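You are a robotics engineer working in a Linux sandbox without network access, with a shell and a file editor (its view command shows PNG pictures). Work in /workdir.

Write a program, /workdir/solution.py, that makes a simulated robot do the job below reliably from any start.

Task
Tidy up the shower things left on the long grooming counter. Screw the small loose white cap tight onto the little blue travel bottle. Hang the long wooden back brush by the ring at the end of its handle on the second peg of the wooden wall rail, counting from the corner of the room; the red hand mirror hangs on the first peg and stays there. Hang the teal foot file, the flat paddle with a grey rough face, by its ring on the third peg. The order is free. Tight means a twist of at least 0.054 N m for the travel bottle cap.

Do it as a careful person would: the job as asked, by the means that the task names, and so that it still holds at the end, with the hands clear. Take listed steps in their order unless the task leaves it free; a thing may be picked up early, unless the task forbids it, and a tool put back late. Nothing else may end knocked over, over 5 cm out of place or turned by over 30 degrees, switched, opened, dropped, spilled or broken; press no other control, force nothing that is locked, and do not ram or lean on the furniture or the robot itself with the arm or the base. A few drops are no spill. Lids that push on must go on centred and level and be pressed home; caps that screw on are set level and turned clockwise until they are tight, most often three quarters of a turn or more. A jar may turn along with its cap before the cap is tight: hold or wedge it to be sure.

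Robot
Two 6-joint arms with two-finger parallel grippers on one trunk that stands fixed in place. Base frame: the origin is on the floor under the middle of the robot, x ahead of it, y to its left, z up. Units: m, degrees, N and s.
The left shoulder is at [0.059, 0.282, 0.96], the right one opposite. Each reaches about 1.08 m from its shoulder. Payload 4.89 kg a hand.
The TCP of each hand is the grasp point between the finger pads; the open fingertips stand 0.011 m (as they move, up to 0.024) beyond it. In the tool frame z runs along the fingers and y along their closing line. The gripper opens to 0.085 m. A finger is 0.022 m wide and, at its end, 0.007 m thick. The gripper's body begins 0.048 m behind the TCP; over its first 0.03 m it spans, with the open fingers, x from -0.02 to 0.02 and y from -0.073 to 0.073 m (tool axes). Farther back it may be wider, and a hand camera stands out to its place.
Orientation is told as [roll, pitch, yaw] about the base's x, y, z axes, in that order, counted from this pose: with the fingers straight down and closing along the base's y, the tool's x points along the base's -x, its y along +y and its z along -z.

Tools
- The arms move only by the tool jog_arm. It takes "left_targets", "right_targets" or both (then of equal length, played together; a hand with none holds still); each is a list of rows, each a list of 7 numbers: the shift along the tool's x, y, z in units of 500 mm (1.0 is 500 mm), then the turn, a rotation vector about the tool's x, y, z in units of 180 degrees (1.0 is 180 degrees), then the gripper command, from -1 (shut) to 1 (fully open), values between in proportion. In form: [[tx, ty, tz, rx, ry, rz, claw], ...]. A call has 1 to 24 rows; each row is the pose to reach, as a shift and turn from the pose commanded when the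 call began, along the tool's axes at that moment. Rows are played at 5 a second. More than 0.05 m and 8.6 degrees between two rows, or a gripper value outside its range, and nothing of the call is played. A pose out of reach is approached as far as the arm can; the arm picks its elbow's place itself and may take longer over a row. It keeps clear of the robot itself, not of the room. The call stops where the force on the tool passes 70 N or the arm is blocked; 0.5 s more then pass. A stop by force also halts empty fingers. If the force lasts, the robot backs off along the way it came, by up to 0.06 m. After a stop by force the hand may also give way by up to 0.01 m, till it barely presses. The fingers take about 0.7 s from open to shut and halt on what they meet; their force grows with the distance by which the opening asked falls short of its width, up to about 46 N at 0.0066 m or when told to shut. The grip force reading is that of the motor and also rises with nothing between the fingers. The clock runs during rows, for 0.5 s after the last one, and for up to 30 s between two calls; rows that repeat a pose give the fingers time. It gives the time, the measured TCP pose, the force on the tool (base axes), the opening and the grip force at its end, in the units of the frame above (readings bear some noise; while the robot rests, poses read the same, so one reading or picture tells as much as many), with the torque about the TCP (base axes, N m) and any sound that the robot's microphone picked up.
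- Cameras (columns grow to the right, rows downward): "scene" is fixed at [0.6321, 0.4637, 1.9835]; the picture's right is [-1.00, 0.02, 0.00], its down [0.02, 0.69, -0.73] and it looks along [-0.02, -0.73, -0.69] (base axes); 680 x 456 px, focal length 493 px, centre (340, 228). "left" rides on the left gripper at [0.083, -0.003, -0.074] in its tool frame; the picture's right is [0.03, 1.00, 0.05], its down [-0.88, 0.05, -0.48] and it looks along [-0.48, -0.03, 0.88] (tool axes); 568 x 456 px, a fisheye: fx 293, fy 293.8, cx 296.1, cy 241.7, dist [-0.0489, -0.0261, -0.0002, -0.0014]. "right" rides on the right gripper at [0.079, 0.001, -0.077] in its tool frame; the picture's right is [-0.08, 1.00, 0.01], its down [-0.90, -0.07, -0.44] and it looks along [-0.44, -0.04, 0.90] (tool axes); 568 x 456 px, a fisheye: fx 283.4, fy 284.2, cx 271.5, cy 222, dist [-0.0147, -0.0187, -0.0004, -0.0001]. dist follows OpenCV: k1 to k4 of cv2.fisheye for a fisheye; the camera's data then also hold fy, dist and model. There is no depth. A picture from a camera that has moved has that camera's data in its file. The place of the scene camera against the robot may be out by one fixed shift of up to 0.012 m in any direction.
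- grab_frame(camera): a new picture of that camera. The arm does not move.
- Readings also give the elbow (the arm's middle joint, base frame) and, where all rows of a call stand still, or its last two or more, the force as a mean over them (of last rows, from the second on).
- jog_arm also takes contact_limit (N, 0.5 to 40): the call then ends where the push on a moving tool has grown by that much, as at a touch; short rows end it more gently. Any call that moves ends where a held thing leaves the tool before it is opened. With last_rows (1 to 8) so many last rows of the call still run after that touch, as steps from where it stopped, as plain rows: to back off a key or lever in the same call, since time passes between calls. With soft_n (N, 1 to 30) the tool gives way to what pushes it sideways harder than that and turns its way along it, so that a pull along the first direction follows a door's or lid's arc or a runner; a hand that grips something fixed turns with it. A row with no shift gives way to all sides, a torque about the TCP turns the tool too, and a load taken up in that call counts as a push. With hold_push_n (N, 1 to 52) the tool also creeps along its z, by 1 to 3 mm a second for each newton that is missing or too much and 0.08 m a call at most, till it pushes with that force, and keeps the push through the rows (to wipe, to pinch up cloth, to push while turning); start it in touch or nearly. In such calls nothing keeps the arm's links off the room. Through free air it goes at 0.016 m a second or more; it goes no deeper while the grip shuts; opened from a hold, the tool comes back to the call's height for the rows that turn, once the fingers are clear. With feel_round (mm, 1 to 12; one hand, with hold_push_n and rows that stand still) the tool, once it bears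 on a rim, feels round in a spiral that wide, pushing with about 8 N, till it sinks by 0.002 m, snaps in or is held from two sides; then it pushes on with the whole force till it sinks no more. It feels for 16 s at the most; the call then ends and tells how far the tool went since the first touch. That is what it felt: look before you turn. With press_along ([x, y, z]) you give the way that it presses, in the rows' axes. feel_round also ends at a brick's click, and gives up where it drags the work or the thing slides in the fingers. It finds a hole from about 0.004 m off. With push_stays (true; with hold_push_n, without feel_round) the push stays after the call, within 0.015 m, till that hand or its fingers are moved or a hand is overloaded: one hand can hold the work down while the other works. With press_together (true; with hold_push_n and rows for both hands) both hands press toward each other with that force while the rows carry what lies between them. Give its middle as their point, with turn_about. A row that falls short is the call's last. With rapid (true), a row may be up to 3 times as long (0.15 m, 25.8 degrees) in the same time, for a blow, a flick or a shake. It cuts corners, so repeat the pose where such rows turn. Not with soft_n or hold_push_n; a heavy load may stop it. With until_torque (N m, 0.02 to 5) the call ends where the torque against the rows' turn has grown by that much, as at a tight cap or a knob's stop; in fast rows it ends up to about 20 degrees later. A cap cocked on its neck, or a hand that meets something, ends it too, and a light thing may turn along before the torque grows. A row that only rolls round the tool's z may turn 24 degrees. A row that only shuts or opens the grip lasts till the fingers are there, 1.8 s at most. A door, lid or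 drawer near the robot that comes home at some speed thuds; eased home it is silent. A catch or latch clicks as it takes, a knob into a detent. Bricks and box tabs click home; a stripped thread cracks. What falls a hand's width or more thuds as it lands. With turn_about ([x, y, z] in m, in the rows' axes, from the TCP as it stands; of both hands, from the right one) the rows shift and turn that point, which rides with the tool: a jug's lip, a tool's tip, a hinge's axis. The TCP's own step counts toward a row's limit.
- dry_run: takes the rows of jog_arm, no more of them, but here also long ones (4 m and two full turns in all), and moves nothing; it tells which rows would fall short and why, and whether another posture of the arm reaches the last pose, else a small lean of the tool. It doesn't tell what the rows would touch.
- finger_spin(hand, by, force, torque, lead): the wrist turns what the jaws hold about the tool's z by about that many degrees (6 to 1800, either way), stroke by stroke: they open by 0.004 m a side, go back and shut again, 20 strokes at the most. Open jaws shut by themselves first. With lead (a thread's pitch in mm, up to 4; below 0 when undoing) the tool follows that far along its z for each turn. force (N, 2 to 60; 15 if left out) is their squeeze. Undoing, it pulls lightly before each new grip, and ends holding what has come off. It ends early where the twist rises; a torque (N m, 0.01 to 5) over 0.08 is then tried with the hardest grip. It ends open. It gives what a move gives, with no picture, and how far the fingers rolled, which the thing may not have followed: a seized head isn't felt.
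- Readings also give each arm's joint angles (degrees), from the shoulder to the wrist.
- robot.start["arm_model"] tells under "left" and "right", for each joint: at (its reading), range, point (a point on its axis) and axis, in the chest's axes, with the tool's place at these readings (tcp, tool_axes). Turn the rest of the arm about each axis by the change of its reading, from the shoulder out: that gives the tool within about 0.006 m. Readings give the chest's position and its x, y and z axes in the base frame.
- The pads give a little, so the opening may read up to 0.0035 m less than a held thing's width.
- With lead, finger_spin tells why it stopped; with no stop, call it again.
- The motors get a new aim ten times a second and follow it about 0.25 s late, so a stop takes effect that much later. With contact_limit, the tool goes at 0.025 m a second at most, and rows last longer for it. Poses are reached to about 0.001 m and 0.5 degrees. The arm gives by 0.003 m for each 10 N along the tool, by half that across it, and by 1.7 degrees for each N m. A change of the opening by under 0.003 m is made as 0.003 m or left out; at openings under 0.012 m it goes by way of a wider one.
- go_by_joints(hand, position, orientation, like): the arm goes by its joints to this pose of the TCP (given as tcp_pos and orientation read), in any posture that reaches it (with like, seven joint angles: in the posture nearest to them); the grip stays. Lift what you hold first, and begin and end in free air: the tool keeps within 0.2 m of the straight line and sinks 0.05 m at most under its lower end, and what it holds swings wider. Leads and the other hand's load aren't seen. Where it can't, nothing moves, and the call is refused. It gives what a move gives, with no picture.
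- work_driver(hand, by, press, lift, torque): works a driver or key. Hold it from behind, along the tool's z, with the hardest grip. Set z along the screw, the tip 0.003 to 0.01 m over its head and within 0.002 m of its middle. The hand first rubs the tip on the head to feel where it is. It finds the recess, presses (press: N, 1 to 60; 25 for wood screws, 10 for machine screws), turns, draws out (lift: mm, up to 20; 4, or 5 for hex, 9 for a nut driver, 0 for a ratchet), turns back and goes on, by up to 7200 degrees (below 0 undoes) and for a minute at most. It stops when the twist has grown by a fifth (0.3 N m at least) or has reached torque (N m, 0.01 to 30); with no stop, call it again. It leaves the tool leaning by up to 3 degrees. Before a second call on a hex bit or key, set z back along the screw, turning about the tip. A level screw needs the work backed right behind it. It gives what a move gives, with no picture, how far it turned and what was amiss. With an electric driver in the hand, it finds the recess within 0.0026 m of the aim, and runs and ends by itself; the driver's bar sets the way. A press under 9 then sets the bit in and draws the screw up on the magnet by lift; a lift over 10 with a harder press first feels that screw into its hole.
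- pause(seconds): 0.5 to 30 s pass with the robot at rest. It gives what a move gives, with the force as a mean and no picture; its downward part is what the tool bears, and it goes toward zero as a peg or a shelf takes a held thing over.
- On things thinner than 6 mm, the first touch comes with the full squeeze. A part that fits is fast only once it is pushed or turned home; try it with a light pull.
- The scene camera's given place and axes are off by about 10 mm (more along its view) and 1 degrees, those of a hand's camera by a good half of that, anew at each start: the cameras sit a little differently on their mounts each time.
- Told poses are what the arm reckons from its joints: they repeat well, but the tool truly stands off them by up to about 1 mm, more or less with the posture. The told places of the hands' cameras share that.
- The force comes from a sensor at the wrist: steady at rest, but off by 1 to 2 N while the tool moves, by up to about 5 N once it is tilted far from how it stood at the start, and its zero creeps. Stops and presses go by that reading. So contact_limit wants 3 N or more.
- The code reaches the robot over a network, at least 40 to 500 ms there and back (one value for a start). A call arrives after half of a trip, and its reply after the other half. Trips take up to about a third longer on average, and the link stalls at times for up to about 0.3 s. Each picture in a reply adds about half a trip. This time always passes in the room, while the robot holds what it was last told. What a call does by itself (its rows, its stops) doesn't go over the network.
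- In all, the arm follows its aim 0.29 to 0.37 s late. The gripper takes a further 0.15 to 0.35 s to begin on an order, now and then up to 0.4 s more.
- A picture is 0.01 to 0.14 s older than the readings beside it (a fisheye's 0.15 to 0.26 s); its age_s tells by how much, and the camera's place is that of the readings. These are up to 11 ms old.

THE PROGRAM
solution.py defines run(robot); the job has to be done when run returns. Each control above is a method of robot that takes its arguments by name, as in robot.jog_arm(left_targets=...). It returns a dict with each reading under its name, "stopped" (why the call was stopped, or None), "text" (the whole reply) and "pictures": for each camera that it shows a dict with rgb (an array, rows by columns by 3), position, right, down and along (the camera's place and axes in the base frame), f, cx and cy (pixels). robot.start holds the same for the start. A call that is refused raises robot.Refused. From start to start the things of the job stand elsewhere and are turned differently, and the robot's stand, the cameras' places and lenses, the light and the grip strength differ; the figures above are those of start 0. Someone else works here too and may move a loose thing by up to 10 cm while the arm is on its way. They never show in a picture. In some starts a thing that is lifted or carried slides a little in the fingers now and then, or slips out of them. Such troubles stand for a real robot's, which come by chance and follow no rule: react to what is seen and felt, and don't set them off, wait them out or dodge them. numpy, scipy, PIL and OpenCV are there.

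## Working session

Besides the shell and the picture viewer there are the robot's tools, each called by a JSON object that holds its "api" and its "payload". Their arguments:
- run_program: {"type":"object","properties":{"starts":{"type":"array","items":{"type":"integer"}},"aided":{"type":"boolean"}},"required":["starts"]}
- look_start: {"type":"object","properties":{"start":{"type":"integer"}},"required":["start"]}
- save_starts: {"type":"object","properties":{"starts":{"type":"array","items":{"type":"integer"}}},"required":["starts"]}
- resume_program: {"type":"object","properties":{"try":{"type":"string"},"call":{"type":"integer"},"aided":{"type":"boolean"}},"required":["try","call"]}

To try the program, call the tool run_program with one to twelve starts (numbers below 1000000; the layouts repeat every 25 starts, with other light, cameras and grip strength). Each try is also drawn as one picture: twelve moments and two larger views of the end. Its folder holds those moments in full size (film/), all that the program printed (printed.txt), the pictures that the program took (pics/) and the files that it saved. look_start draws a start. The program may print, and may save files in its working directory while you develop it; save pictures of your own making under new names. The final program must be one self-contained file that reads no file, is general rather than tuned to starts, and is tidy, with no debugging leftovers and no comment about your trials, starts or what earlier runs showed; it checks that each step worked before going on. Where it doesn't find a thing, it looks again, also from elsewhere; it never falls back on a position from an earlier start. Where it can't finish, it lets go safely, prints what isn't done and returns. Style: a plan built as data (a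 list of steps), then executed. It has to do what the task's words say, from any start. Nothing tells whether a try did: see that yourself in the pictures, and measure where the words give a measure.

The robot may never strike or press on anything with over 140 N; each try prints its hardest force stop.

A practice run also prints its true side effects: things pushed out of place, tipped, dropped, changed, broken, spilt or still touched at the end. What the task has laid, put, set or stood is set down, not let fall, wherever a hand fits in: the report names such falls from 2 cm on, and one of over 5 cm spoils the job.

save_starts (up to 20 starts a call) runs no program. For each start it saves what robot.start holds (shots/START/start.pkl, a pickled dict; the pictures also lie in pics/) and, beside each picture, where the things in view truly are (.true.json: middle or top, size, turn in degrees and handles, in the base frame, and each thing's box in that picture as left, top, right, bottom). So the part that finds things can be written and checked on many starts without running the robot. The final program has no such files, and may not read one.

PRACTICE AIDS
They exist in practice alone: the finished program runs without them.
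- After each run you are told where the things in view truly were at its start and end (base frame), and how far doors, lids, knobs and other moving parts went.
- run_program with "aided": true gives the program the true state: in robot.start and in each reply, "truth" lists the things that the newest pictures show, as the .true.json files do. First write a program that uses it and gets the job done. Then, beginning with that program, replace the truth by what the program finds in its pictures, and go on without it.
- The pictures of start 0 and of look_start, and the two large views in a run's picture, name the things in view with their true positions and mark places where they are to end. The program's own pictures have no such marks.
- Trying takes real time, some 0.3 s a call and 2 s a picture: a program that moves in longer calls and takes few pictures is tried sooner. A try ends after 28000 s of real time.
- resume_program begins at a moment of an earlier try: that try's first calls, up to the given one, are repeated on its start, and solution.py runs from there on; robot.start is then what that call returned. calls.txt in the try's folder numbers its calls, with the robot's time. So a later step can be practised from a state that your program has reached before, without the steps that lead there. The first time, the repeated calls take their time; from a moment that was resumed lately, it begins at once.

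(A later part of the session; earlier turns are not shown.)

```bash
cd /workdir/dev && cat p5_arm.py p7_plan.py && sed -n 1,330p p6_job.py
```

```text
KEEP_OUT = {
    "counter and what lies on it": [(-0.04, 0.0, -1.0), (1.0, 3.0, 0.085)],
    "wall": [(-0.06, -0.3, -1.0), (1.0, 0.0, 2.0)],
    "rail and what hangs on it": [(0.05, 0.0, 0.14), (0.52, 0.09, 0.53)],
    "appliances and wall cabinets": [(0.44, 0.0, 0.0), (1.0, 3.0, 2.0)],
    "jugs and tall bottles": [(0.17, 0.82, 0.0), (1.0, 3.0, 0.22)],
}


class Arm:
    """One arm with its readings and its ways of moving."""

    def __init__(self, robot, readings, side):
        self.robot, self.readings, self.side = robot, readings, side
        self.chain = Chain(robot.start, side)
        self.shoulder = self.chain.root @ self.chain.flip
        self.opening = self.read("width")

    def read(self, name):
        return self.readings[f"{self.side}_{name}"]

    @property
    def tool(self):
        axes = Rotation.from_euler("xyz", self.read("orientation"), degrees=True).as_matrix()
        return pose(self.read("tcp_pos"), axes @ FINGERS_DOWN)

    @property
    def joints(self):
        return np.delete(self.read("joint angles"), 2)

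    def posture(self, tool):
        return self.chain.inverse(tool, np.sign(self.joints[4]))

    def reaches(self, *tools):
        """Whether the poses leave the elbow bent, the hand clear of the forearm and the roll short of its stops."""
        postures = [self.posture(tool) for tool in tools]
        return all(joints is not None and joints[2] > 14 and abs(joints[4]) < 151 and abs(joints[5]) < 171
                   and np.abs(joints - postures[0]).max() < 90 for joints in postures)

    def within_reach(self, tool):
        """The pose, drawn toward the shoulder and turned about the vertical as far as is needed to reach it."""
        inward = heading(bearing(self.shoulder - tool[:3, 3]))
        for back, yaw in sorted(itertools.product(range(40), range(-8, 9)), key=lambda change: np.hypot(*change)):
            near = yawed(shifted(tool, inward * 0.005 * back), 3 * yaw)
            if self.reaches(near):
                return near
        raise Setback(f"a place is out of the {self.side} hand's reach")

    def play(self, poses, **options):
        """Goes through the poses; tells whether a limit on contact or torque ended the move."""
        goal = poses[-1]
        while poses:
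            start = self.tool
            steps = [np.linalg.inv(start) @ p for p in itertools.takewhile(lambda p: gap(start, p)[1] < 150, poses[:24])]
            rows = [[*step[:3, 3] / 0.5, *Rotation.from_matrix(step[:3, :3]).as_rotvec() / np.pi,
                     min(self.opening / 0.0425 - 1, 1)] for step in steps]
            self.readings.update(self.robot.jog_arm(**{f"{self.side}_targets": np.array(rows).tolist()}, **options))
            stopped = self.readings["stopped"]
            if stopped and ("asked" in stopped or "feel_round" in options):
                return True
            if stopped or "out of reach" in self.readings["text"]:
                raise Setback(stopped or f"the {self.side} hand fell short of {goal[:3, 3].round(2)}")
            poses = poses[len(steps):]
        return False

    def move(self, goal, step=0.04, angle=7.5, **options):
        return self.play(line(self.tool, goal, step, angle), **options)

    def grip(self, opening):
        self.opening = opening
        self.play([self.tool])

    def postures_to(self, joints, count):
        start = self.posture(self.tool)
        return np.linspace(self.joints if start is None else start, joints, count)

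    def swing(self, joints, step=0.04, angle=7.5):
        """Turns all joints evenly to the given angles."""
        fine = [self.chain.forward(between) for between in self.postures_to(joints, 300)]
        poses = fine[:1]
        for now, after in zip(fine, fine[1:]):
            if np.any(np.greater(gap(poses[-1], after), (step, angle))):
                poses.append(now)
        self.play(poses[1:] + fine[-1:])

    def change_posture(self, joints):
        tool = self.chain.forward(joints)
        angles = Rotation.from_matrix(tool[:3, :3] @ FINGERS_DOWN).as_euler("xyz", degrees=True)
        self.readings.update(self.robot.go_by_joints(hand=self.side, position=tool[:3, 3].tolist(),
                                                     orientation=angles.tolist(), like=np.insert(joints, 2, 0).tolist()))
        if np.abs(self.joints - joints).max() > 10:
            raise Setback(f"the {self.side} arm did not take its posture")

    def clearances(self, joints, room, load=()):
        """The room between each box to keep out of and each part of the arm, or point of a load in the tool's axes."""
        _, elbow, wrist, centre, across, z, x = self.chain.bones(joints)
        tcp = centre + self.chain.hand * z
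        balls = [(elbow, 0.07), (elbow + 0.138 * across, 0.07), ((elbow + wrist) / 2, 0.045), (wrist, 0.06),
                 (wrist + self.chain.offset * across, 0.06), (centre, 0.06), (tcp - 0.09 * z, 0.06),
                 (tcp - 0.1 * z + 0.07 * x, 0.035), (tcp, 0.02)]
        balls += [(carry(frame(tcp, z, x), point), 0.03) for point in load]
        points = carry(np.linalg.inv(room), [point for point, _ in balls])[:, None]
        low, high = np.swapaxes(list(KEEP_OUT.values()), 0, 1)
        beyond = np.maximum(low - points, points - high)
        distance = np.linalg.norm(np.maximum(beyond, 0), axis=2) + np.minimum(beyond.max(axis=2), 0)
        return distance - [[radius] for _, radius in balls]

    def has_room(self, tool, room):
        """Whether the arm reaches the pose and keeps out of the boxes there; the hand may go down to the counter."""
        if not self.reaches(tool):
            return False
        rooms = self.clearances(self.posture(tool), room)
        return rooms[:6, 0].min() > -0.02 and rooms[:, 1:].min() > 0.005

    def way_is_clear(self, goal, room, load):
        """Whether a swing to the pose keeps out of the boxes, or at least goes no deeper than its ends lie."""
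        rooms = np.array([self.clearances(joints, room, load)
                          for joints in self.postures_to(self.posture(goal), 25)])
        return np.all(rooms > np.minimum(np.minimum(rooms[0], rooms[-1]), 0) - 0.012)
@dataclass(frozen=True)
class Step:
    name: str
    action: object
    arguments: tuple = ()
    needs: str = None
    tries: int = 6


PLAN = [
    Step("park the left arm", Job.park_left),
    Step("find the counter", Job.find_counter),
    Step("calibrate the camera", Job.calibrate, needs="find the counter"),
    Step("feel the counter's height", Job.touch_counter, needs="calibrate the camera"),
    Step("picture the counter", Job.picture_counter, needs="calibrate the camera"),
    Step("find the pegs", Job.find_pegs, needs="calibrate the camera"),
    Step("hang the back brush", Job.hang, (BRUSH, 0.08, 2), needs="find the pegs"),
    Step("hang the foot file", Job.hang, (FILE, 0.06, 3), needs="find the pegs"),
    Step("screw the cap on", Job.close_bottle, needs="calibrate the camera"),
    Step("put the bottle back", Job.put_bottle_back, needs="calibrate the camera"),
    Step("see that the back brush still hangs", Job.hang, (BRUSH, 0.08, 2), needs="hang the back brush"),
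    Step("see that the foot file still hangs", Job.hang, (FILE, 0.06, 3), needs="hang the foot file"),
]


def attempt(job, name, action, *arguments):
    try:
        action(job, *arguments)
    except (Setback, job.robot.Refused, ValueError, IndexError, cv2.error) as trouble:
        print(f"{name}: {trouble}")
        return False
    return True


def run(robot):
    job, done = Job(robot), [None]
    for step in PLAN:
        for _ in range(step.tries if step.needs in done else 0):
            if attempt(job, step.name, step.action, *step.arguments):
                done.append(step.name)
                break
            if job.room is not None:
                attempt(job, "recover", Job.recover)
    undone = [step.name for step in PLAN if step.name not in done]
    print("Not done: " + ", ".join(undone) if undone else "All done.")
HOVER = 0.125
CARRY = 0.145
ROLL_STOP = -165
PITCH = 0.0027
TIGHT = 0.054
SURVEYS = {
    "front": (((0.03, 0.28, 0.30), 180, 0, -20), ((0.14, 0.58, 0.30), 90, 0, -15),
              ((0.0, 0.60, 0.32), 190, 0, 12), ((0.12, 0.32, 0.30), 270, 15, 15)),
    "back": (((0.10, 0.40, 0.26), -45, 50), ((0.10, 0.20, 0.30), -70, 36), ((0.22, 0.19, 0.24), -55, 38),
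             ((0.33, 0.22, 0.30), -75, 32), ((0.28, 0.42, 0.30), -60, 42), ((0.2, 0.62, 0.30), 0, 30)),
}


def looking_down(eye, yaw, lean=0, side=0):
    axes = turn(UP, yaw) @ turn(Y, -lean) @ turn(X, side + 180)
    return pose(eye - axes @ EYE, axes)


def looking_at_wall(eye, yaw, tilt):
    axes = turn(UP, yaw) @ turn(X, tilt) @ frame(eye, -Y, UP)[:3, :3] @ turn(UP, 20)
    return pose(eye - axes @ EYE, axes)


def above(point, height, yaw):
    return frame(point + UP * height, -UP, heading(yaw))


def clear_of(tool, bottle):
    """Whether a hand that points down at the counter has room beside the bottle, if one was sighted."""
    return bottle is None or np.any(np.abs(carry(np.linalg.inv(tool), bottle.point)[:2]) > (0.036, 0.066))


def on_corner(tool, height):
    """A leaning hand, raised or lowered till its fingertips' lower corner is at the height."""
    return shifted(tool, UP * (height - carry(tool, [(-0.011, 0, FINGERTIPS), (0.011, 0, FINGERTIPS)])[:, 2].min()))


def ring_on(peg, depth, yaw, tilt, slant):
    """The pose of a ring at a depth behind the peg's ball, turned so that the arm can hold it there."""
    return peg @ pose(-Y * depth, turn(Y, slant) @ turn(UP, yaw) @ turn(X, tilt)) @ frame((0, 0, 0), Y, UP)


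@dataclass
class Load:
    """A thing in the right hand: its pose in the tool's axes, and the tool's pose and width when it was taken."""
    held: Sighting
    taken_at: np.ndarray
    width: float

    @property
    def ends(self):
        return carry(self.held.place, [(0, 0, 0), (-self.held.shape.length, 0, 0)])


class Job:
    """What is known of the room so far, and the steps that can be done in it."""

    def __init__(self, robot):
        self.robot, self.readings = robot, dict(robot.start)
        self.right, self.left = Arm(robot, self.readings, "right"), Arm(robot, self.readings, "left")
        self.room = self.calibration = self.pegs = self.load = self.bottle_home = self.bottle = self.left_rest = None
        self.overview, self.first_pictures, self.aside = {}, [], np.zeros(3)
        self.moved, self.hung, self.tried = set(), set(), []

    # Looking

    def rest(self, seconds=0.5):
        self.readings.update(self.robot.pause(seconds=seconds))

    def look(self):
        self.rest()
        picture = self.robot.grab_frame(camera="right")["pictures"]["right"]
        return View(picture, self.calibration.mount if self.calibration else np.zeros(6), self.right.tool)

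    def look_from(self, tool):
        """A picture from the pose, or from as much nearer to the counter's clear middle as the hand needs."""
        inward = (self.hub(0)[:3, 3] - tool[:3, 3]) * (1, 1, 0)
        for share in np.linspace(0, 1, 21):
            near = self.right.within_reach(shifted(tool, inward * share))
            if self.right.has_room(near, self.room):
                break
        self.travel(near)
        return self.look()

    def survey(self, part="front"):
        """Pictures of a part of the counter; they are kept till something is moved or goes amiss."""
        if part not in self.overview:
            self.right.opening = 0.085
            self.overview[part] = [self.look_from(self.room @ looking_down(eye + self.aside, *angles))
                                   for eye, *angles in SURVEYS[part]]
        return self.overview[part]

    def seek(self, shape):
        """A thing's sighting, or None; a long one that has been lifted is first sought by what has changed."""
        found = None
        if shape.length and shape.name in self.moved and self.first_pictures:
            self.right.opening = 0.085
            views = [self.look_from(view.tool) for view in self.first_pictures]
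            self.overview = {"front": views[:len(SURVEYS["front"])], "back": views[len(SURVEYS["front"]):]}
            found = find_fallen(views, self.first_pictures, shape, self.room)
        for part in SURVEYS:
            found = found or find_on_counter(self.survey(part), shape.name, self.room)
        return found

    def find(self, shape):
        found = self.seek(shape)
        if found is None:
            raise Setback(f"the {shape.name} is not to be seen")
        return found

    def find_again(self, thing, view):
        found = find_on_counter([view], thing.shape.name, self.room, thing)
        if found is None:
            raise Setback(f"the {thing.shape.name} is not where it was")
        return found

    def follow(self, thing, hover):
        """Looks at a thing from the pose that hover gives for it, till it is where it was last seen."""
        if not self.load:
            self.right.opening = thing.shape.opening
        for _ in range(3):
            last, thing = thing, self.find_again(thing, self.look_from(hover(thing)))
            if np.all(np.less(gap(last.place, thing.place), (0.012, 5))):
                return thing
        raise Setback(f"the {thing.shape.name} does not stay in its place")

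    def confirm(self, thing):
        """A last look, from close by, at a thing that is about to be taken."""
        found = fit([self.look()], thing, (0.003, 0.003, 0, 0, 0, not thing.shape.round, 0.02), (10, 4, 2))
        if found.support < 0.35 or gap(found.place, thing.place)[0] > 0.006:
            raise Setback(f"the {thing.shape.name} is not where it was")

    def bare_spot(self, near, radius, suits, length=0.0):
        """The nearest point that suits and has so much room round it, over a length along the counter."""
        points, free = bare_spots(self.survey(), self.room)
        free = ndimage.minimum_filter1d(free, 1 + int(length / np.linalg.norm(points[1, 0] - points[0, 0])), axis=0)
        for spot in sorted(points[free > radius], key=lambda point: np.linalg.norm(point - near)):
            if suits(spot):
                return spot
        raise Setback("there is no bare place on the counter")

    # Moving

    def hub(self, yaw, height=0.2):
        """A pose over the clear middle of the counter's front; a long load is centred there."""
        middle = -self.load.ends[:, 0].mean() if self.load else 0
        return self.room @ above(np.array([0.12, 0.45, 0.0]) + heading(yaw) * middle, height, yaw)

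    def over(self, point, height, roll):
        """The right hand's pose, fingers down over a point, with its last joint at the given angle."""
        swing = np.degrees(np.arcsin(self.right.chain.offset / np.linalg.norm((point - self.right.shoulder)[:2])))
        return above(point, height, bearing(point - self.right.shoulder) - swing - roll + 180)

    def travel(self, goal, arm=None):
        """Swings a hand through free air to a pose, or as near to it as the arm reaches."""
        arm = arm or self.right
        goal, load = arm.within_reach(goal), self.load.ends if arm is self.right and self.load else ()
        yaw = bearing(arm.tool[:3, 1] @ self.room[:3, :3]) + 90
        for stop in [self.left_rest] if arm is self.left else [self.hub(yaw), self.hub(-90)]:
            if not arm.way_is_clear(goal, self.room, load):
                self._swing(arm, arm.within_reach(stop), load)
        self._swing(arm, goal, load)

    def _swing(self, arm, goal, load):
        if not arm.way_is_clear(goal, self.room, load):
            raise Setback(f"the {arm.side} arm has no clear way")
        arm.swing(arm.posture(goal), 0.025 if self.load else 0.04)

    def glide(self, by, **options):
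        """Shifts the right hand as straight as its reach allows."""
        way = line(self.right.tool, shifted(self.right.tool, by), 0.012)
        return self.right.play([self.right.within_reach(step) for step in way], **options)

    def rise(self, height):
        missing = self.room[2, 3] + height - self.right.tool[2, 3]
        if missing > 0.005:
            self.glide(UP * missing)

    def take(self, thing, grasp, in_view=True):
        """Comes down on a thing, and checks that the fingers shut on its width."""
        self.right.opening = thing.shape.opening
        self.travel(shifted(grasp, UP * 0.1))
        self.right.move(self.right.within_reach(shifted(grasp, UP * 0.05)), 0.02)
        if in_view:
            self.confirm(thing)
        if self.right.move(grasp, 0.004, contact_limit=5) and gap(self.right.tool, grasp)[0] > 0.003:
            raise Setback(f"the fingers met something beside the {thing.shape.name}")
        self.right.grip(thing.squeeze)
        if abs(self.right.read("width") - thing.shape.width) > 0.005:
            raise Setback(f"the fingers missed the {thing.shape.name}")
        held = np.linalg.inv(self.right.tool) @ thing.place
        held[1, 3] = 0
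        self.load, self.overview = Load(replace(thing, place=held), grasp, self.right.read("width")), {}
        self.moved.add(thing.shape.name)

    def check_load(self):
        if abs(self.right.read("width") - self.load.width) > 0.002:
            raise Setback(f"the {self.load.held.shape.name} has slipped")

    def set_down(self, at):
        """Lowers the load till the counter bears it, with the tool near the given pose, and lets go."""
        self.right.move(shifted(at, UP * 0.016), 0.005, contact_limit=5)
        self.right.move(shifted(at, -UP * 0.002), 0.002, contact_limit=3)
        self.let_go()
        self.rise(CARRY)

    def let_go(self):
        self.load = None
        self.right.grip(max(self.right.read("width") + 0.016, 0.036))

    def recover(self):
        """Lets go of everything safely, brings the hands into free air, and shifts the places to look from."""
        tool = np.linalg.inv(self.room) @ self.right.tool
        if self.load and self.right.read("width") < self.right.opening + 0.0015 or not self.load:
            self.let_go()
        elif self.bottle and self.right.move(shifted(self.right.tool, UP * 0.012), 0.0008, contact_limit=5):
            self.let_go()
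        if tool[1, 3] < 0.16 and tool[2, 3] > 0.25:
            self.right.move(self.right.within_reach(self.right.tool @ pose(-UP * 0.1)), 0.01)
        if not self.load or self.load.held.shape.name != BOTTLE.name:
            self.rise(CARRY)
        self.release_bottle()
        if self.load:
            if self.load.held.shape.name != BOTTLE.name:
                self.travel(shifted(self.load.taken_at, UP * 0.1))
            self.set_down(self.load.taken_at)
        self.overview, self.aside = {}, turn(UP, 120) @ self.aside + (0.02, 0.02, 0.01)

    # Getting to know the room

    def park_left(self):
        """Turns the left wrist over, so that the hand can come in level, and leaves it out of the way."""
        self.left.opening = 0.05
        if self.left.joints[4] > 0:
            self.left.swing(np.array([-30, -20, 95, 75, 90, 0]))
            self.left.swing(np.array([-30, -20, 95, -5, 25, 0]))
        self.left.change_posture(np.array([-30, -20, 95, -25, -25, 0]))
        self.left_rest = self.left.tool

    def find_counter(self):
        views = [self.look()]
        tool = self.right.tool
        self.right.move(shifted(tool, (0, 0.15, 0) if tool[1, 3] < -0.17 else (0.04, -0.17, -0.02)))
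        views.append(self.look())
        self.room = find_room(views, counter_height(*views), np.arange(-60, 61, 1.5))

    def calibrate(self):
        calibration = Calibration(self.room)
        for view in self.survey():
            calibration.add(view)
        calibration.solve()
        self.calibration, self.room[2, 3] = calibration, calibration.height

    def touch_counter(self):
        """Feels the counter's height with the shut fingertips, which also settles the camera's place."""
        bottle = self.find_bottle().point
        spot = self.bare_spot(self.hub(0)[:3, 3], 0.05, lambda point: np.linalg.norm(point - bottle) > 0.11)
        self.right.opening = 0.0
        view = self.look_from(self.over(spot, CARRY, 0))
        self.right.move(self.over(spot, FINGERTIPS + 0.035, 0), 0.02)
        if (not self.right.move(self.over(spot, FINGERTIPS + 0.008, 0), 0.004, contact_limit=4)
                and not self.right.move(self.over(spot, FINGERTIPS - 0.012, 0), 0.001, contact_limit=3)):
            raise Setback("the counter was not felt")
        height = self.right.tool[2, 3] - FINGERTIPS
        self.rise(CARRY)
        if abs(height - self.room[2, 3]) > 0.008:
            raise Setback("the counter was felt at another height than it was seen")
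        self.calibration.height, self.calibration.doubt, self.room[2, 3] = height, 0.0001, height
        self.calibration.add(view)
        self.calibration.solve()

    def picture_counter(self):
        self.first_pictures = [view for part in SURVEYS for view in self.survey(part)]

    def find_pegs(self):
        self.right.opening = 0.03
        views = [self.look_from(self.room @ looking_at_wall(self.aside + (0.0, 0.33, 0.52), 56, 10))]
        rail = find_rail(views[0], self.room)
        for offset, yaw, tilt in (((-0.155, 0.2, 0.06), 45, 15), ((0.0, 0.21, 0.02), 40, 5)):
            views.append(self.look_from(self.room @ looking_at_wall(rail + offset + self.aside / 2, yaw, tilt)))
        self.pegs = find_pegs(views, self.room, rail)

    # Long things

    def handle_grasp(self, thing, from_ring, bottle):
        """For a thing that lies in the open, a grasp near the given distance from its ring, camera over the ring."""
        inward, _, height = carry(np.linalg.inv(self.room) @ thing.place, -X * from_ring)
        if inward > 0.27 or height > 0.02 or thing.place[2, 2] < 0.98:
            return None
        for twist, more in itertools.product((0, 5, -5), (0, -0.01, 0.012, -0.02)):
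            tips = thing.place @ pose((-from_ring - more, 0, 0.0004 * abs(twist) - 0.003), turn(X, 180 + twist))
            grasp = tips @ pose(-UP * FINGERTIPS)
            if (self.right.reaches(grasp, shifted(grasp, UP * 0.035)) and self.right.has_room(grasp, self.room)
                    and clear_of(grasp, bottle)):
                return grasp
        return None

    def cross_grasp(self, place, from_ring, twist, lean, half):
        """A grasp across a handle, as deep as the counter lets it be, and how far it reaches past the handle's middle."""
        along = place[:3, 0]
        tips = frame(carry(place, -X * from_ring), along * along[2] - UP, along)
        tips = tips @ pose(axes=turn(X, twist) @ turn(UP, half) @ turn(Y, lean))
        corners = carry(tips, list(itertools.product((-0.011, 0.011), (-0.025, 0.025), [0])))
        depth = min((self.room[2, 3] + 0.0015 - corners[:, 2].min()) / tips[2, 2], 0.008)
        return tips @ pose(UP * (depth - FINGERTIPS)), depth + 0.011 * abs(np.tan(np.radians(lean)))

    def any_hold(self, thing, bottle):
        """The arguments of the most upright cross grasp that has room, and bare counter under its fingers; or None."""
        points, free = bare_spots(self.survey() + self.survey("back"), self.room)
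        roll = np.degrees(np.arctan(thing.place[2, 1] / thing.place[2, 2]))

        def crowding(from_ring):
            across = unit(np.cross(UP, thing.place[:3, 0])) * 0.022
            feet = carry(thing.place, -X * from_ring) + np.array([across, -across])
            return sum(max(0.016 - free[peak_of(-np.linalg.norm(points - foot, axis=2))], 0) for foot in feet)

        def cost(hold):
            from_ring, twist, lean, _ = hold
            return places[from_ring] + abs(twist) + 0.4 * abs(lean) + abs((roll - twist + 45) % 90 - 45)

        places = {from_ring: 2500 * crowding(from_ring) - 100 * from_ring
                  for from_ring in np.arange(thing.shape.neck - 0.016, 0.03, -0.012)}
        for hold in sorted(itertools.product(places, range(-45, 46, 5), range(-36, 49, 12), (0, 180)), key=cost):
            grasp, depth = self.cross_grasp(thing.place, *hold)
            if (depth > 0.0005 and clear_of(grasp, bottle) and all(gap(grasp, tried)[0] > 0.015 for tried in self.tried)
                    and self.right.has_room(grasp, self.room) and self.right.has_room(shifted(grasp, UP * 0.1), self.room)):
                return hold
        return None

    def bring_into_the_open(self, thing, bottle):
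```

```bash
cd /workdir/dev && sed -n 330,700p p6_job.py; cat wrap.py x2.py
```

```text
    def bring_into_the_open(self, thing, bottle):
        """Takes a long thing wherever its handle can be reached and lays it along the bare front of the counter."""
        hold = self.any_hold(thing, bottle)
        if hold is None:
            self.drag_by_ring(thing, bottle)
            return
        from_ring, _, lean, half = hold
        grasp = self.cross_grasp(thing.place, *hold)[0]
        along = self.room[:3, 1] * np.sign(thing.place[:3, 0] @ self.room[:3, 1])
        spot = self.bare_spot(self.hub(0)[:3, 3], 0.03, lambda point: True, thing.shape.length)
        ring = frame(spot + along * thing.shape.length / 2 + UP * HANDLE_THICKNESS / 2, UP, along)
        if abs(grasp[:3, 1] @ thing.place[:3, 2]) > 0.7:
            thing = replace(thing, shape=replace(thing.shape, width=HANDLE_THICKNESS))
        self.tried.append(grasp)
        self.take(thing, grasp, in_view=False)
        self.rise(CARRY)
        middle = carry(self.right.tool, self.load.ends).mean(axis=0)
        if self.glide(carry(self.room, (0.14, 0.42, 0.17)) - middle, contact_limit=6):
            raise Setback(f"the {thing.shape.name} met something on its way")
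        to = self.cross_grasp(ring, from_ring, 0, lean, half)[0]
        self.travel(shifted(to, UP * 0.15))
        self.set_down(self.right.within_reach(to))

    def drag_by_ring(self, thing, bottle):
        """Hooks a corner of the shut fingers into the ring and draws it toward the clear part of the counter."""
        wanted = bearing(carry(self.room, (0.08, 0.6, 0)) - thing.point)
        for aside, sideways in itertools.product((0, 20, -20, 40, -40), (0, 30, -30, 60)):
            pull = heading(wanted + aside)
            hook = frame(thing.point - UP * 0.002, -UP - turn(UP, sideways) @ pull, UP) @ pose((0.011, 0, -FINGERTIPS))
            if (all(self.right.has_room(shifted(hook, by), self.room) for by in (UP * 0.06, pull * 0.12))
                    and (bottle is None or np.linalg.norm(thing.point + pull * 0.14 - bottle.point) > 0.12)):
                break
        else:
            raise Setback(f"the {thing.shape.name} cannot be reached")
        self.right.opening, self.overview = 0.0, {}
        self.travel(shifted(hook, UP * 0.1 + pull * 0.06))
        self.right.move(shifted(hook, UP * 0.04), 0.02)
        self.right.move(hook, 0.003, contact_limit=3)
        self.right.move(shifted(self.right.tool, pull * 0.12), 0.005, contact_limit=4)
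        self.rise(CARRY)

    def pick_by_handle(self, shape, from_ring):
        def hover(sighting):
            return above(carry(sighting.place, -X * (from_ring + 0.02)), HOVER, bearing(sighting.place[:3, 0]))

        for _ in range(5):
            thing, bottle = self.find(shape), find_on_counter(self.survey(), BOTTLE.name, self.room)
            if self.handle_grasp(thing, from_ring, None) is not None:
                thing = self.follow(thing, hover)
                bottle = bottle and (find_on_counter([self.look()], BOTTLE.name, self.room, bottle) or bottle)
            grasp = self.handle_grasp(thing, from_ring, bottle)
            if grasp is not None:
                self.take(thing, grasp)
                self.rise(CARRY)
                return
            if self.handle_grasp(thing, from_ring, None) is None:
                self.bring_into_the_open(thing, bottle)
            else:
                self.shift_bottle(lambda spot: np.linalg.norm((spot - hover(thing)[:3, 3])[:2]) > 0.11)
        raise Setback(f"the {shape.name} cannot be reached")

    # Hanging

    def measure_ring(self):
        """Finds anew how the ring lies in the hand, since it may have slid or sagged."""
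        view, held, tool = self.look(), self.load.held, self.right.tool
        self.check_load()
        changes = sorted(itertools.product(np.arange(-8, 9), np.arange(-4, 5)), key=lambda change: np.hypot(*change))
        places = [tool @ pose(X * 0.003 * slide, turn(Y, 5 * sag)) @ held.place for slide, sag in changes]
        found = best_fit([view], [Sighting(outer_edges(held.shape, 0.08), place, held.size) for place in places],
                         (0.01, 0.003, 0.005, 1, 2, 2, 0))
        if found.support < 0.7:
            raise Setback(f"the ring of the {held.shape.name} is not to be seen in the hand")
        held.place = np.linalg.inv(tool) @ found.place

    def holding_at(self, place):
        return place @ np.linalg.inv(self.load.held.place)

    def threading_way(self, peg):
        """Ring poses before the ball, just past it and on the shaft, as square and upright as the arm can hold them."""
        attitudes = itertools.product(np.arange(0, 46, 1.5), (8, 12, 16, 20), (0, -6, 8, 16))
        for attitude in sorted(attitudes, key=lambda a: np.hypot(*a[:2]) ** 2 / 40 + 0.3 * a[1] + 0.5 * abs(a[2])):
            over_ball = ring_on(peg, 0, *attitude)
            way = [over_ball @ pose(UP * 0.03), over_ball @ pose(-UP * 0.003), ring_on(peg, 0.031, *attitude)]
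            if self.right.reaches(*map(self.holding_at, way)):
                return way
        raise Setback("the peg is out of reach")

    def thread(self, peg):
        """Passes the ring over the peg and lowers it; tells whether the peg bears it, and backs out if not."""
        self.measure_ring()
        before, past, home = map(self.holding_at, self.threading_way(peg))
        self.right.move(before, 0.015)
        self.right.play(line(before, past, 0.003) + line(past, home, 0.004), contact_limit=6)
        depth = -carry(np.linalg.inv(peg) @ self.right.tool, self.load.held.point)[1]
        level = self.right.tool
        if depth > 0.016 and self.right.move(shifted(level, -UP * 0.016), 0.0015, contact_limit=3):
            return True
        self.right.play(line(self.right.tool, level, 0.004) + line(level, before, 0.006))
        return False

    def leave_hanging(self, peg):
        """Opens the fingers, eases the handle between them to the plumb, and backs away."""
        tool = self.right.tool
        ring = tool @ self.load.held.place
        pivot, slant = pose(ring[:3, 3], peg[:3, :3]), np.degrees(np.arcsin(ring[:3, 0] @ peg[:3, 0]))
        eased = (pivot @ pose(axes=turn(UP, yaw) @ turn(Y, -slant * share)) @ np.linalg.inv(pivot) @ tool
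                 for share, yaw in itertools.product(np.linspace(1, 0, 11), (0, 4, 8)))
        self.let_go()
        self.right.move(next(filter(self.right.reaches, eased), tool), 0.004, 3)
        self.right.move(self.right.within_reach(self.right.tool @ pose(-UP * 0.1)), 0.012)

    def look_at_rail(self, peg):
        return self.look_from(peg @ looking_at_wall(np.array([-0.12, 0.16, 0.02]), 40, 10))

    def hang(self, shape, from_ring, number):
        peg = self.pegs[number]
        if number in self.hung and any(hangs_on(self.look_at_rail(peg), peg) for _ in range(2)):
            return
        self.hung.discard(number)
        self.pick_by_handle(shape, from_ring)
        self.travel(self.hub(180, 0.16))
        self.travel(self.hub(-90))
        self.measure_ring()
        before = self.holding_at(self.threading_way(peg)[0])
        self.travel(shifted(before, peg[:3, :3] @ (-0.05, 0.08, 0)))
        self.right.move(before, 0.02)
        if not any(self.thread(peg @ pose(0.003 * nudge)) for nudge in (0 * X, 0 * X, X, -X, UP, -UP)):
            raise Setback(f"the {shape.name} did not go onto its peg")
        self.hung.add(number)
        self.leave_hanging(peg)
        if not any(hangs_on(self.look(), peg) for _ in range(3)):
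            raise Setback(f"the {shape.name} is not to be seen on its peg")

    # Small things

    def pick_from_above(self, thing, bottle):
        if thing.shape.round:
            grasps = [self.over(thing.point, FINGERTIPS + 0.002, roll) for roll in range(-120, 90, 15)]
        else:
            grasps = [above(thing.point, FINGERTIPS + 0.002, bearing(thing.place[:3, 0]) + by) for by in (180, 0)]
        grasps = [grasp for grasp in grasps if self.right.has_room(grasp, self.room)]
        if not grasps:
            raise Setback(f"the {thing.shape.name} cannot be reached")
        grasp = next((grasp for grasp in grasps if clear_of(grasp, bottle)), None)
        if grasp is None:
            self.shift_bottle(lambda spot: np.linalg.norm(spot - thing.point) > 0.08)
            raise Setback(f"the bottle stood too near the {thing.shape.name}")
        self.take(thing, grasp)
        self.rise(CARRY)
        self.check_load()

    def tipping_way(self, shape, spot, toward, bottle):
        """The hand's poses before and after it tips a thing on the spot toward a direction; None without room."""
        swept = spot + np.outer(np.linspace(-0.18, 0.18, 13), toward)
        if (bottle and np.linalg.norm(swept - bottle.point, axis=1).min() < 0.09
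                or carry(np.linalg.inv(self.room), swept)[:, 0].max() > 0.24):
            return None
        ahead, axis = toward * (0.0065 if shape.round else 0.0015), np.cross(UP, toward)
        edge = spot + toward * (BOTTLE_HEIGHT / 2 if shape is LYING_BOTTLE else 0)
        for camera, lean in ((toward, -53), (-toward, -37)):
            hand = frame(ahead + UP * (FINGERTIPS - 0.0025), -UP, camera)
            before = on_corner(pose(spot, turn(axis, lean)) @ hand, spot[2] + 0.0015)
            tipped = pose(spot - toward * shape.width / 2, turn(axis, 90)) @ shifted(before, -edge)
            after = max(tipped, on_corner(tipped, spot[2] + 0.0035), key=lambda tool: tool[2, 3])
            if all(self.right.reaches(shifted(tool, UP * 0.1)) and self.right.has_room(tool, self.room)
                   for tool in [before] + line(before, after)):
                return before, after
        return None

    def tip(self, thing, toward, bottle=None):
        """Tips a thing by a quarter turn, a round one any way; where there is no room, lays it where there is."""
        def any_way(spot, directions):
            return next(((direction, way) for direction in directions
                         if (way := self.tipping_way(thing.shape, spot, direction, bottle))), None)

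        here = any_way(thing.point, spokes(12) if thing.shape.round else [toward])
        if here:
            before, after = here[1]
            self.take(thing, before)
            self.right.move(shifted(before, UP * 0.02), 0.01)
            self.right.move(shifted(after, UP * 0.02), angle=5)
            self.set_down(after)
        else:
            spot = self.bare_spot(self.hub(0)[:3, 3], 0.05, lambda point: any_way(point, spokes(12)))
            way = turn(UP, 0 if thing.shape.round else bearing(any_way(spot, spokes(12))[0]) - bearing(toward))
            self.pick_from_above(thing, bottle)
            to = pose(spot, way) @ shifted(self.load.taken_at, -thing.point)
            self.travel(shifted(to, UP * 0.1))
            self.set_down(self.right.within_reach(to))

    # Moving the bottle

    def find_bottle(self):
        """The bottle's sighting; its home is where it last stood before it was moved or fell."""
        bottle = self.find(BOTTLE)
        if bottle.shape is LYING_BOTTLE:
            self.moved.add(BOTTLE.name)
        if self.bottle_home is None or BOTTLE.name not in self.moved:
            self.bottle_home = bottle.point
        return bottle

    def upright_bottle(self):
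        for _ in range(4):
            bottle = self.find_bottle()
            if bottle.shape is LYING_BOTTLE:
                bottle = self.follow(bottle, lambda seen: self.over(seen.point, CARRY, 0))
            if bottle.shape is not LYING_BOTTLE:
                return bottle
            self.tip(bottle, bottle.place[:3, 0])
        raise Setback("the bottle does not come to stand")

    def side_hold(self, spot):
        """The left hand's pose round a bottle that stands at the spot."""
        along = unit(heading(bearing(spot - self.left.shoulder)) - UP * 0.325)
        return frame(spot + UP * 0.043 - along * 0.01, along, UP)

    def can_cap_at(self, spot):
        return self.left.reaches(self.side_hold(spot) @ pose(UP * 0.01)) and self.right.reaches(self.over(spot, HOVER, 0))

    def carry_bottle(self, to):
        """Takes the bottle from above, carries it just clear of the counter and stands it at the spot."""
        bottle = self.follow(self.upright_bottle(), lambda seen: self.over(seen.point, CARRY, 0))
        way = (to - bottle.point) * (1, 1, 0)
        grasps = (self.over(bottle.point, 0.05, 0) @ pose(axes=turn(Y, -lean)) @ pose(-UP * 0.013)
                  for lean in range(0, 25, 4))
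        grasp = next((g for g in grasps if self.right.reaches(shifted(g, UP * 0.06), shifted(g, way + UP * 0.06))), None)
        if grasp is None:
            raise Setback("the bottle is out of reach")
        self.take(bottle, grasp)
        self.right.move(shifted(grasp, UP * 0.016), 0.006)
        if self.right.move(shifted(grasp, way + UP * 0.016), 0.005, contact_limit=5):
            raise Setback("the bottle met something on its way")
        self.check_load()
        self.set_down(shifted(grasp, way))
        if self.find_again(replace(bottle, place=pose(to)), self.look()).shape is LYING_BOTTLE:
            raise Setback("the bottle has fallen over")

    def shift_bottle(self, suits):
        near = self.upright_bottle().point
        self.carry_bottle(self.bare_spot(near, 0.04, lambda spot: suits(spot) and self.can_cap_at(spot)))

    def bring_bottle_within_reach(self):
        if not self.can_cap_at(self.upright_bottle().point):
            self.shift_bottle(lambda spot: self.can_cap_at(spot + 0.02 * heading(bearing(spot))))

    def put_bottle_back(self):
        if BOTTLE.name in self.moved and np.linalg.norm(self.upright_bottle().point - self.bottle_home) > 0.02:
            self.carry_bottle(self.bottle_home)

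    # Capping

    def inspect_cap(self):
        """Measures the cap from two opposite sides; gives its sighting and the way that its open end faces."""
        cap = self.follow(self.find(CAP), lambda seen: self.over(seen.point, HOVER, 60))
        yaw = bearing((self.right.tool if cap.shape.round else cap.place)[:3, 0])
        views = [self.look_from(above(cap.point, HOVER, yaw + half) @ pose(X * (0 if cap.shape.round else 0.06)))
                 for half in (0, 180)]
        cap = best_fit(views, [cap], (0.01, 0.01, 0.003, 0, 0, 0 if cap.shape.round else 8, 0.03))
        if cap.support < 0.6:
            raise Setback("the cap is not where it was")
        if cap.shape.round:
            mouth = UP if cap.shape is UPTURNED_CAP else -UP
        else:
            ends = [hollowness(view, cap.place @ frame(UP * CAP_RADIUS + end * CAP_HEIGHT / 2, end, UP))
                    for view, end in zip(views, (X, -X))]
            mouth = cap.place[:3, 0] * np.sign(ends[0] - ends[1])
        cap.place[2, 3] = self.room[2, 3]
        return cap, mouth

    def hold_bottle(self, bottle):
        """Puts the left hand round the bottle, with the right one watching from above."""
        bottle = self.follow(bottle, lambda seen: self.over(seen.point, CARRY, -130) @ pose(-X * 0.01))
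        if bottle.shape is LYING_BOTTLE or not self.can_cap_at(bottle.point):
            raise Setback("the bottle does not stand within reach")
        hold = self.side_hold(bottle.point)
        self.travel(shifted(hold, UP * 0.05) @ pose(-UP * 0.1), self.left)
        self.left.move(hold @ pose(-UP * 0.06), 0.02)
        self.confirm(bottle)
        if self.left.move(hold, 0.005, contact_limit=6):
            raise Setback("the left hand met something on its way to the bottle")
        self.left.grip(bottle.squeeze)
        view = self.look()
        view.open[:] = True
        held = fit([view], replace(bottle, shape=between_fingers(bottle.shape)), (0.003, 0.003, 0, 0, 0, 0, 0))
        if self.left.read("width") < self.left.opening + 0.0015 or held.support < 0.4:
            raise Setback("the left hand missed the bottle")
        self.bottle = held

    def release_bottle(self):
        self.bottle = None
        if self.left_rest is not None and gap(self.left.tool, self.left_rest)[0] > 0.02:
            self.left.grip(0.05)
            self.left.move(self.left.tool @ pose(-UP * 0.07), 0.01)
            self.left.move(shifted(self.left.tool, UP * 0.08))
            self.left.swing(self.left.posture(self.left_rest))

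    def on_neck(self, height, roll):
        return self.over(self.bottle.point, BOTTLE_HEIGHT * self.bottle.size + height, roll)

    def screw(self, degrees, angle, **options):
        return self.right.move(self.right.tool @ pose(UP * PITCH * degrees / 360, turn(UP, degrees)),
                               angle=angle, **options)

    def start_thread(self):
        """Feels the cap onto the neck and turns it; tells whether it then stands a light pull."""
        self.check_load()
        over = self.on_neck(0.036, ROLL_STOP) @ pose(-self.load.held.point * (1, 1, 0))
        self.right.move(over, 0.01)
        if not self.right.move(shifted(over, -UP * 0.022), 0.001, contact_limit=3):
            raise Setback("the bottle's neck was not felt")
        self.right.play([self.right.tool] * 3, hold_push_n=6, feel_round=4)
        self.screw(110, 8, hold_push_n=6)
        low = self.right.tool
        engaged = self.right.move(shifted(low, UP * (over[2, 3] - low[2, 3])), 0.0008, contact_limit=5)
        if engaged:
            self.bottle.place[:2, 3] = low[:2, 3]
        return engaged

    def put_cap_on(self, bottle):
        for _ in range(6):
            cap, mouth = self.inspect_cap()
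            if mouth[2] < -0.5:
                break
            self.tip(cap, mouth, bottle)
        else:
            raise Setback("the cap does not come to stand on its mouth")
        self.pick_from_above(cap, bottle)
        self.hold_bottle(bottle)
        if not any(self.start_thread() for _ in range(3)):
            raise Setback("the cap did not take the thread")
        self.let_go()

    def twist(self):
        """The torque against clockwise turning, as a mean of some readings at rest."""
        readings = []
        for _ in range(3):
            self.rest()
            readings.append(self.right.read("moment")[2])
        return np.mean(readings)

    def tighten_cap(self):
        for _ in range(8):
            self.right.move(self.on_neck(0.016, ROLL_STOP), 0.005)
            self.right.grip(0.0)
            if abs(self.right.read("width") - 2 * CAP_RADIUS) > 0.004:
                raise Setback("the cap is not on the bottle")
            idle = self.twist()
            if self.screw(46, 2, until_torque=0.1) or self.screw(46, 2, until_torque=0.1):
                for _ in range(12):
                    self.screw(1.5, 1.5)
                    if self.right.read("moment")[2] - idle > 2.5 * TIGHT and self.twist() - idle > 2 * TIGHT:
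                        return
            self.right.grip(0.032)
        raise Setback("the cap did not get tight")

    def close_bottle(self):
        self.bring_bottle_within_reach()
        bottle = self.upright_bottle()
        if bottle.shape is CAPPED_BOTTLE:
            self.hold_bottle(bottle)
            self.right.move(self.on_neck(0.04, ROLL_STOP))
        else:
            self.put_cap_on(bottle)
        self.tighten_cap()
        self.let_go()
        self.rise(CARRY)
        bottle = replace(bottle, place=self.bottle.place)
        self.release_bottle()
        if self.find_again(bottle, self.look()).shape is not CAPPED_BOTTLE:
            raise Setback("the cap is not to be seen on the bottle")


# ---------------- development logging ----------------
import pickle, sys, time, traceback
_run = run


class _Proxy:
    def __init__(s, robot):
        s.r, s.start, s.Refused, s.n, s.log, s.job, s.last = robot, robot.start, robot.Refused, 0, open("log.txt", "w"), None, {}

    def w(s, *a):
        print(*a, file=s.log, flush=True)

    def local(s, p):
        return np.round(np.array(p) * 1000, 1).tolist()

    def __getattr__(s, name):
        def call(**kw):
            r = getattr(s.r, name)(**kw)
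            s.n += 1
            who = [f.name for f in traceback.extract_stack()[:-1]]
            who = [n for n in who[who.index("attempt") + 1 if "attempt" in who else 0:] if n not in ("play", "move", "swing", "_swing", "<genexpr>", "traced_call", "_faulty_play", "rest", "look_from", "look")]
            who = ">".join(who[-3:])
            if name == "grab_frame":
                pic = dict(r["pictures"][kw["camera"]]); pic["rgb"] = cv2.imencode(".png", np.ascontiguousarray(pic["rgb"]))[1]
                j = s.job
                pickle.dump(dict(pic=pic, tool=j.right.tool, truth=r.get("truth"), room=j.room, mount=j.calibration.mount if j.calibration else None, who=who, pegs=j.pegs, held=j.load and j.load.held.place), open(f"p{s.n:03d}.pkl", "wb"))
                s.w(s.n, "PIC", who)
            elif name != "pause" or "twist" in who:
                d = "left" if "left_targets" in kw or kw.get("hand") == "left" else "right"
                text = " | ".join(l for l in r["text"].split("\n") if not l.startswith(("left_", "right_", "chest", "t:", "right joints", "left joints")))
                s.w(s.n, r["t"], who, d[0], {k: v for k, v in kw.items() if np.isscalar(v)} or "", s.local(r[d + "_tcp_pos"]), "q6", r[d + "_joint angles"][6], "F", r[d + "_contact_force"], "Mz", r[d + "_moment"][2], "w", r[d + "_width"], r[d + "_finger_force"], text.replace("; the commanded pose is now the measured one", "")[:200])
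            for t in r.get("truth") or []:
                if any(k in t["name"] for k in ("back brush", "foot file", "travel")):
                    now = (t["centre"], t.get("yaw"), t.get("tilt"))
                    if s.last.get(t["name"]) != now:
                        s.last[t["name"]] = now
                        tool = pose(r["right_tcp_pos"], Rotation.from_euler("xyz", r["right_orientation"], degrees=True).as_matrix() @ FINGERS_DOWN) if "t" in r else s.job.right.tool
                        s.w("      TRUE", t["name"][-9:], s.local(now[0]), now[1:], "in hand", s.local(carry(np.linalg.inv(tool), now[0])))
            r.pop("truth", None)
            return r
        return call


def run(robot):
    global print
    P = _Proxy(robot)
    init = Job.__init__
    def hooked(self, robot):
        P.job = self
        init(self, robot)
    Job.__init__ = hooked
    def trace(name, only=None):
        f = globals()[name]
        def traced_call(*a, **k):
            t = time.process_time(); r = f(*a, **k)
            if only is None or sys._getframe(1).f_code.co_name in only:
                if isinstance(r, Sighting):
                    P.w("   =", name, next((n for n, v in globals().items() if v is r.shape), r.shape.name), P.local(r.point), "yaw %.1f size %.3f support %.2f" % (bearing(r.place[:3, 0]), r.size, r.support), "in hand", P.local(carry(np.linalg.inv(P.job.right.tool), r.point)), "%.1fs" % (time.process_time() - t))
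                else:
                    P.w("   =", name, {k: P.local(v[:3, 3]) for k, v in r.items()} if isinstance(r, dict) else np.round(r, 4).tolist() if isinstance(r, np.ndarray) else r)
            return r
        globals()[name] = traced_call
    for name in ("find_on_counter", "find_fallen", "best_fit", "find_pegs", "find_rail", "hangs_on", "hollowness", "counter_height"):
        trace(name)
    trace("fit", ("confirm",))
    real = print
    def both(*a, **k):
        real(*a, **k)
        if "file" not in k:
            real("!!!!", *a, file=P.log, flush=True)
            if sys.exc_info()[0] not in (None, Setback): real("BUG", file=sys.stdout); real(traceback.format_exc(), file=P.log, flush=True)
    print = both
    _run(P)


# ---------------- fault injection (development only) ----------------
_POSES = [[0.2946, -0.3724, 1.4109], [0.3152, -0.3531, 1.4216], [0.2714, -0.3891, 1.4215], [0.3076, -0.2362, 1.4192], [0.2973, -0.3698, 1.4459], [0.2965, -0.2505, 1.4586], [0.3154, -0.3541, 1.429], [0.3266, -0.3443, 1.4065], [0.334, -0.1979, 1.415], [0.3221, -0.348, 1.4157], [0.2774, -0.3844, 1.418], [0.2842, -0.3793, 1.4465], [0.3163, -0.2249, 1.406], [0.2898, -0.3751, 1.41]]
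_FAULTS = @FAULTS@
_S = {}
_play = Arm.play


def _faulty_play(arm, poses, **options):
    job = _S.get("job")
    if job and job.load and arm is job.right:
        for fault in _S["faults"]:
            if fault[0] == job.load.held.shape.name:
                for k, p in enumerate(poses):
                    a, n, z = carry(np.linalg.inv(job.room), p[:3, 3]); yaw = bearing(p[:3, 0] @ job.room[:3, :3]); held = job.bottle is not None
                    if eval(fault[1]):
                        _S["faults"].remove(fault)
                        _play(arm, poses[:k + 1]); was = arm.opening
                        arm.opening = arm.read("width") + 0.006; _play(arm, [arm.tool] * 3)
                        arm.opening = was; _play(arm, [arm.tool])
                        raise Setback("INJECTED drop at %.2f %.2f %.2f" % (a, n, z))
    return _play(arm, poses, **options)
Arm.play = _faulty_play


def _arm_faults(job):
    k = int(np.argmin(np.linalg.norm(np.array(_POSES) - job.robot.start["right_tcp_pos"], axis=1)))
    _S.update(job=job, faults=list(_FAULTS.get(k, [])))
    print("faults", _S["faults"])


def _tumble(job, times):
    bottle = job.find(BOTTLE)
    for k in range(times):
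        cap, mouth = job.inspect_cap()
        job.tip(cap, -mouth, bottle)


def _topple(job, yaw):
    bottle = job.follow(job.find(BOTTLE), lambda seen: job.over(seen.point, CARRY, 0))
    way = job.room[:3, :3] @ heading(yaw)
    job.right.opening = 0
    job.right.move(job.right.within_reach(job.over(bottle.point - way * 0.04, CARRY, 0)))
    job.right.move(job.right.within_reach(job.over(bottle.point - way * 0.04, 0.094, 0)), 0.02)
    job.right.move(job.right.within_reach(job.over(bottle.point + way * 0.025, 0.094, 0)), 0.015)
    job.rise(CARRY)
    job.overview = {}


def _mischief(job):
    for fault in list(_S["faults"]):
        if fault[0] in ("tumble", "topple"):
            globals()["_" + fault[0]](job, fault[1])
            _S["faults"].remove(fault)
PLAN.insert(7, Step("mischief", _mischief, tries=2))
PLAN.insert(0, Step("faults", _arm_faults))
```

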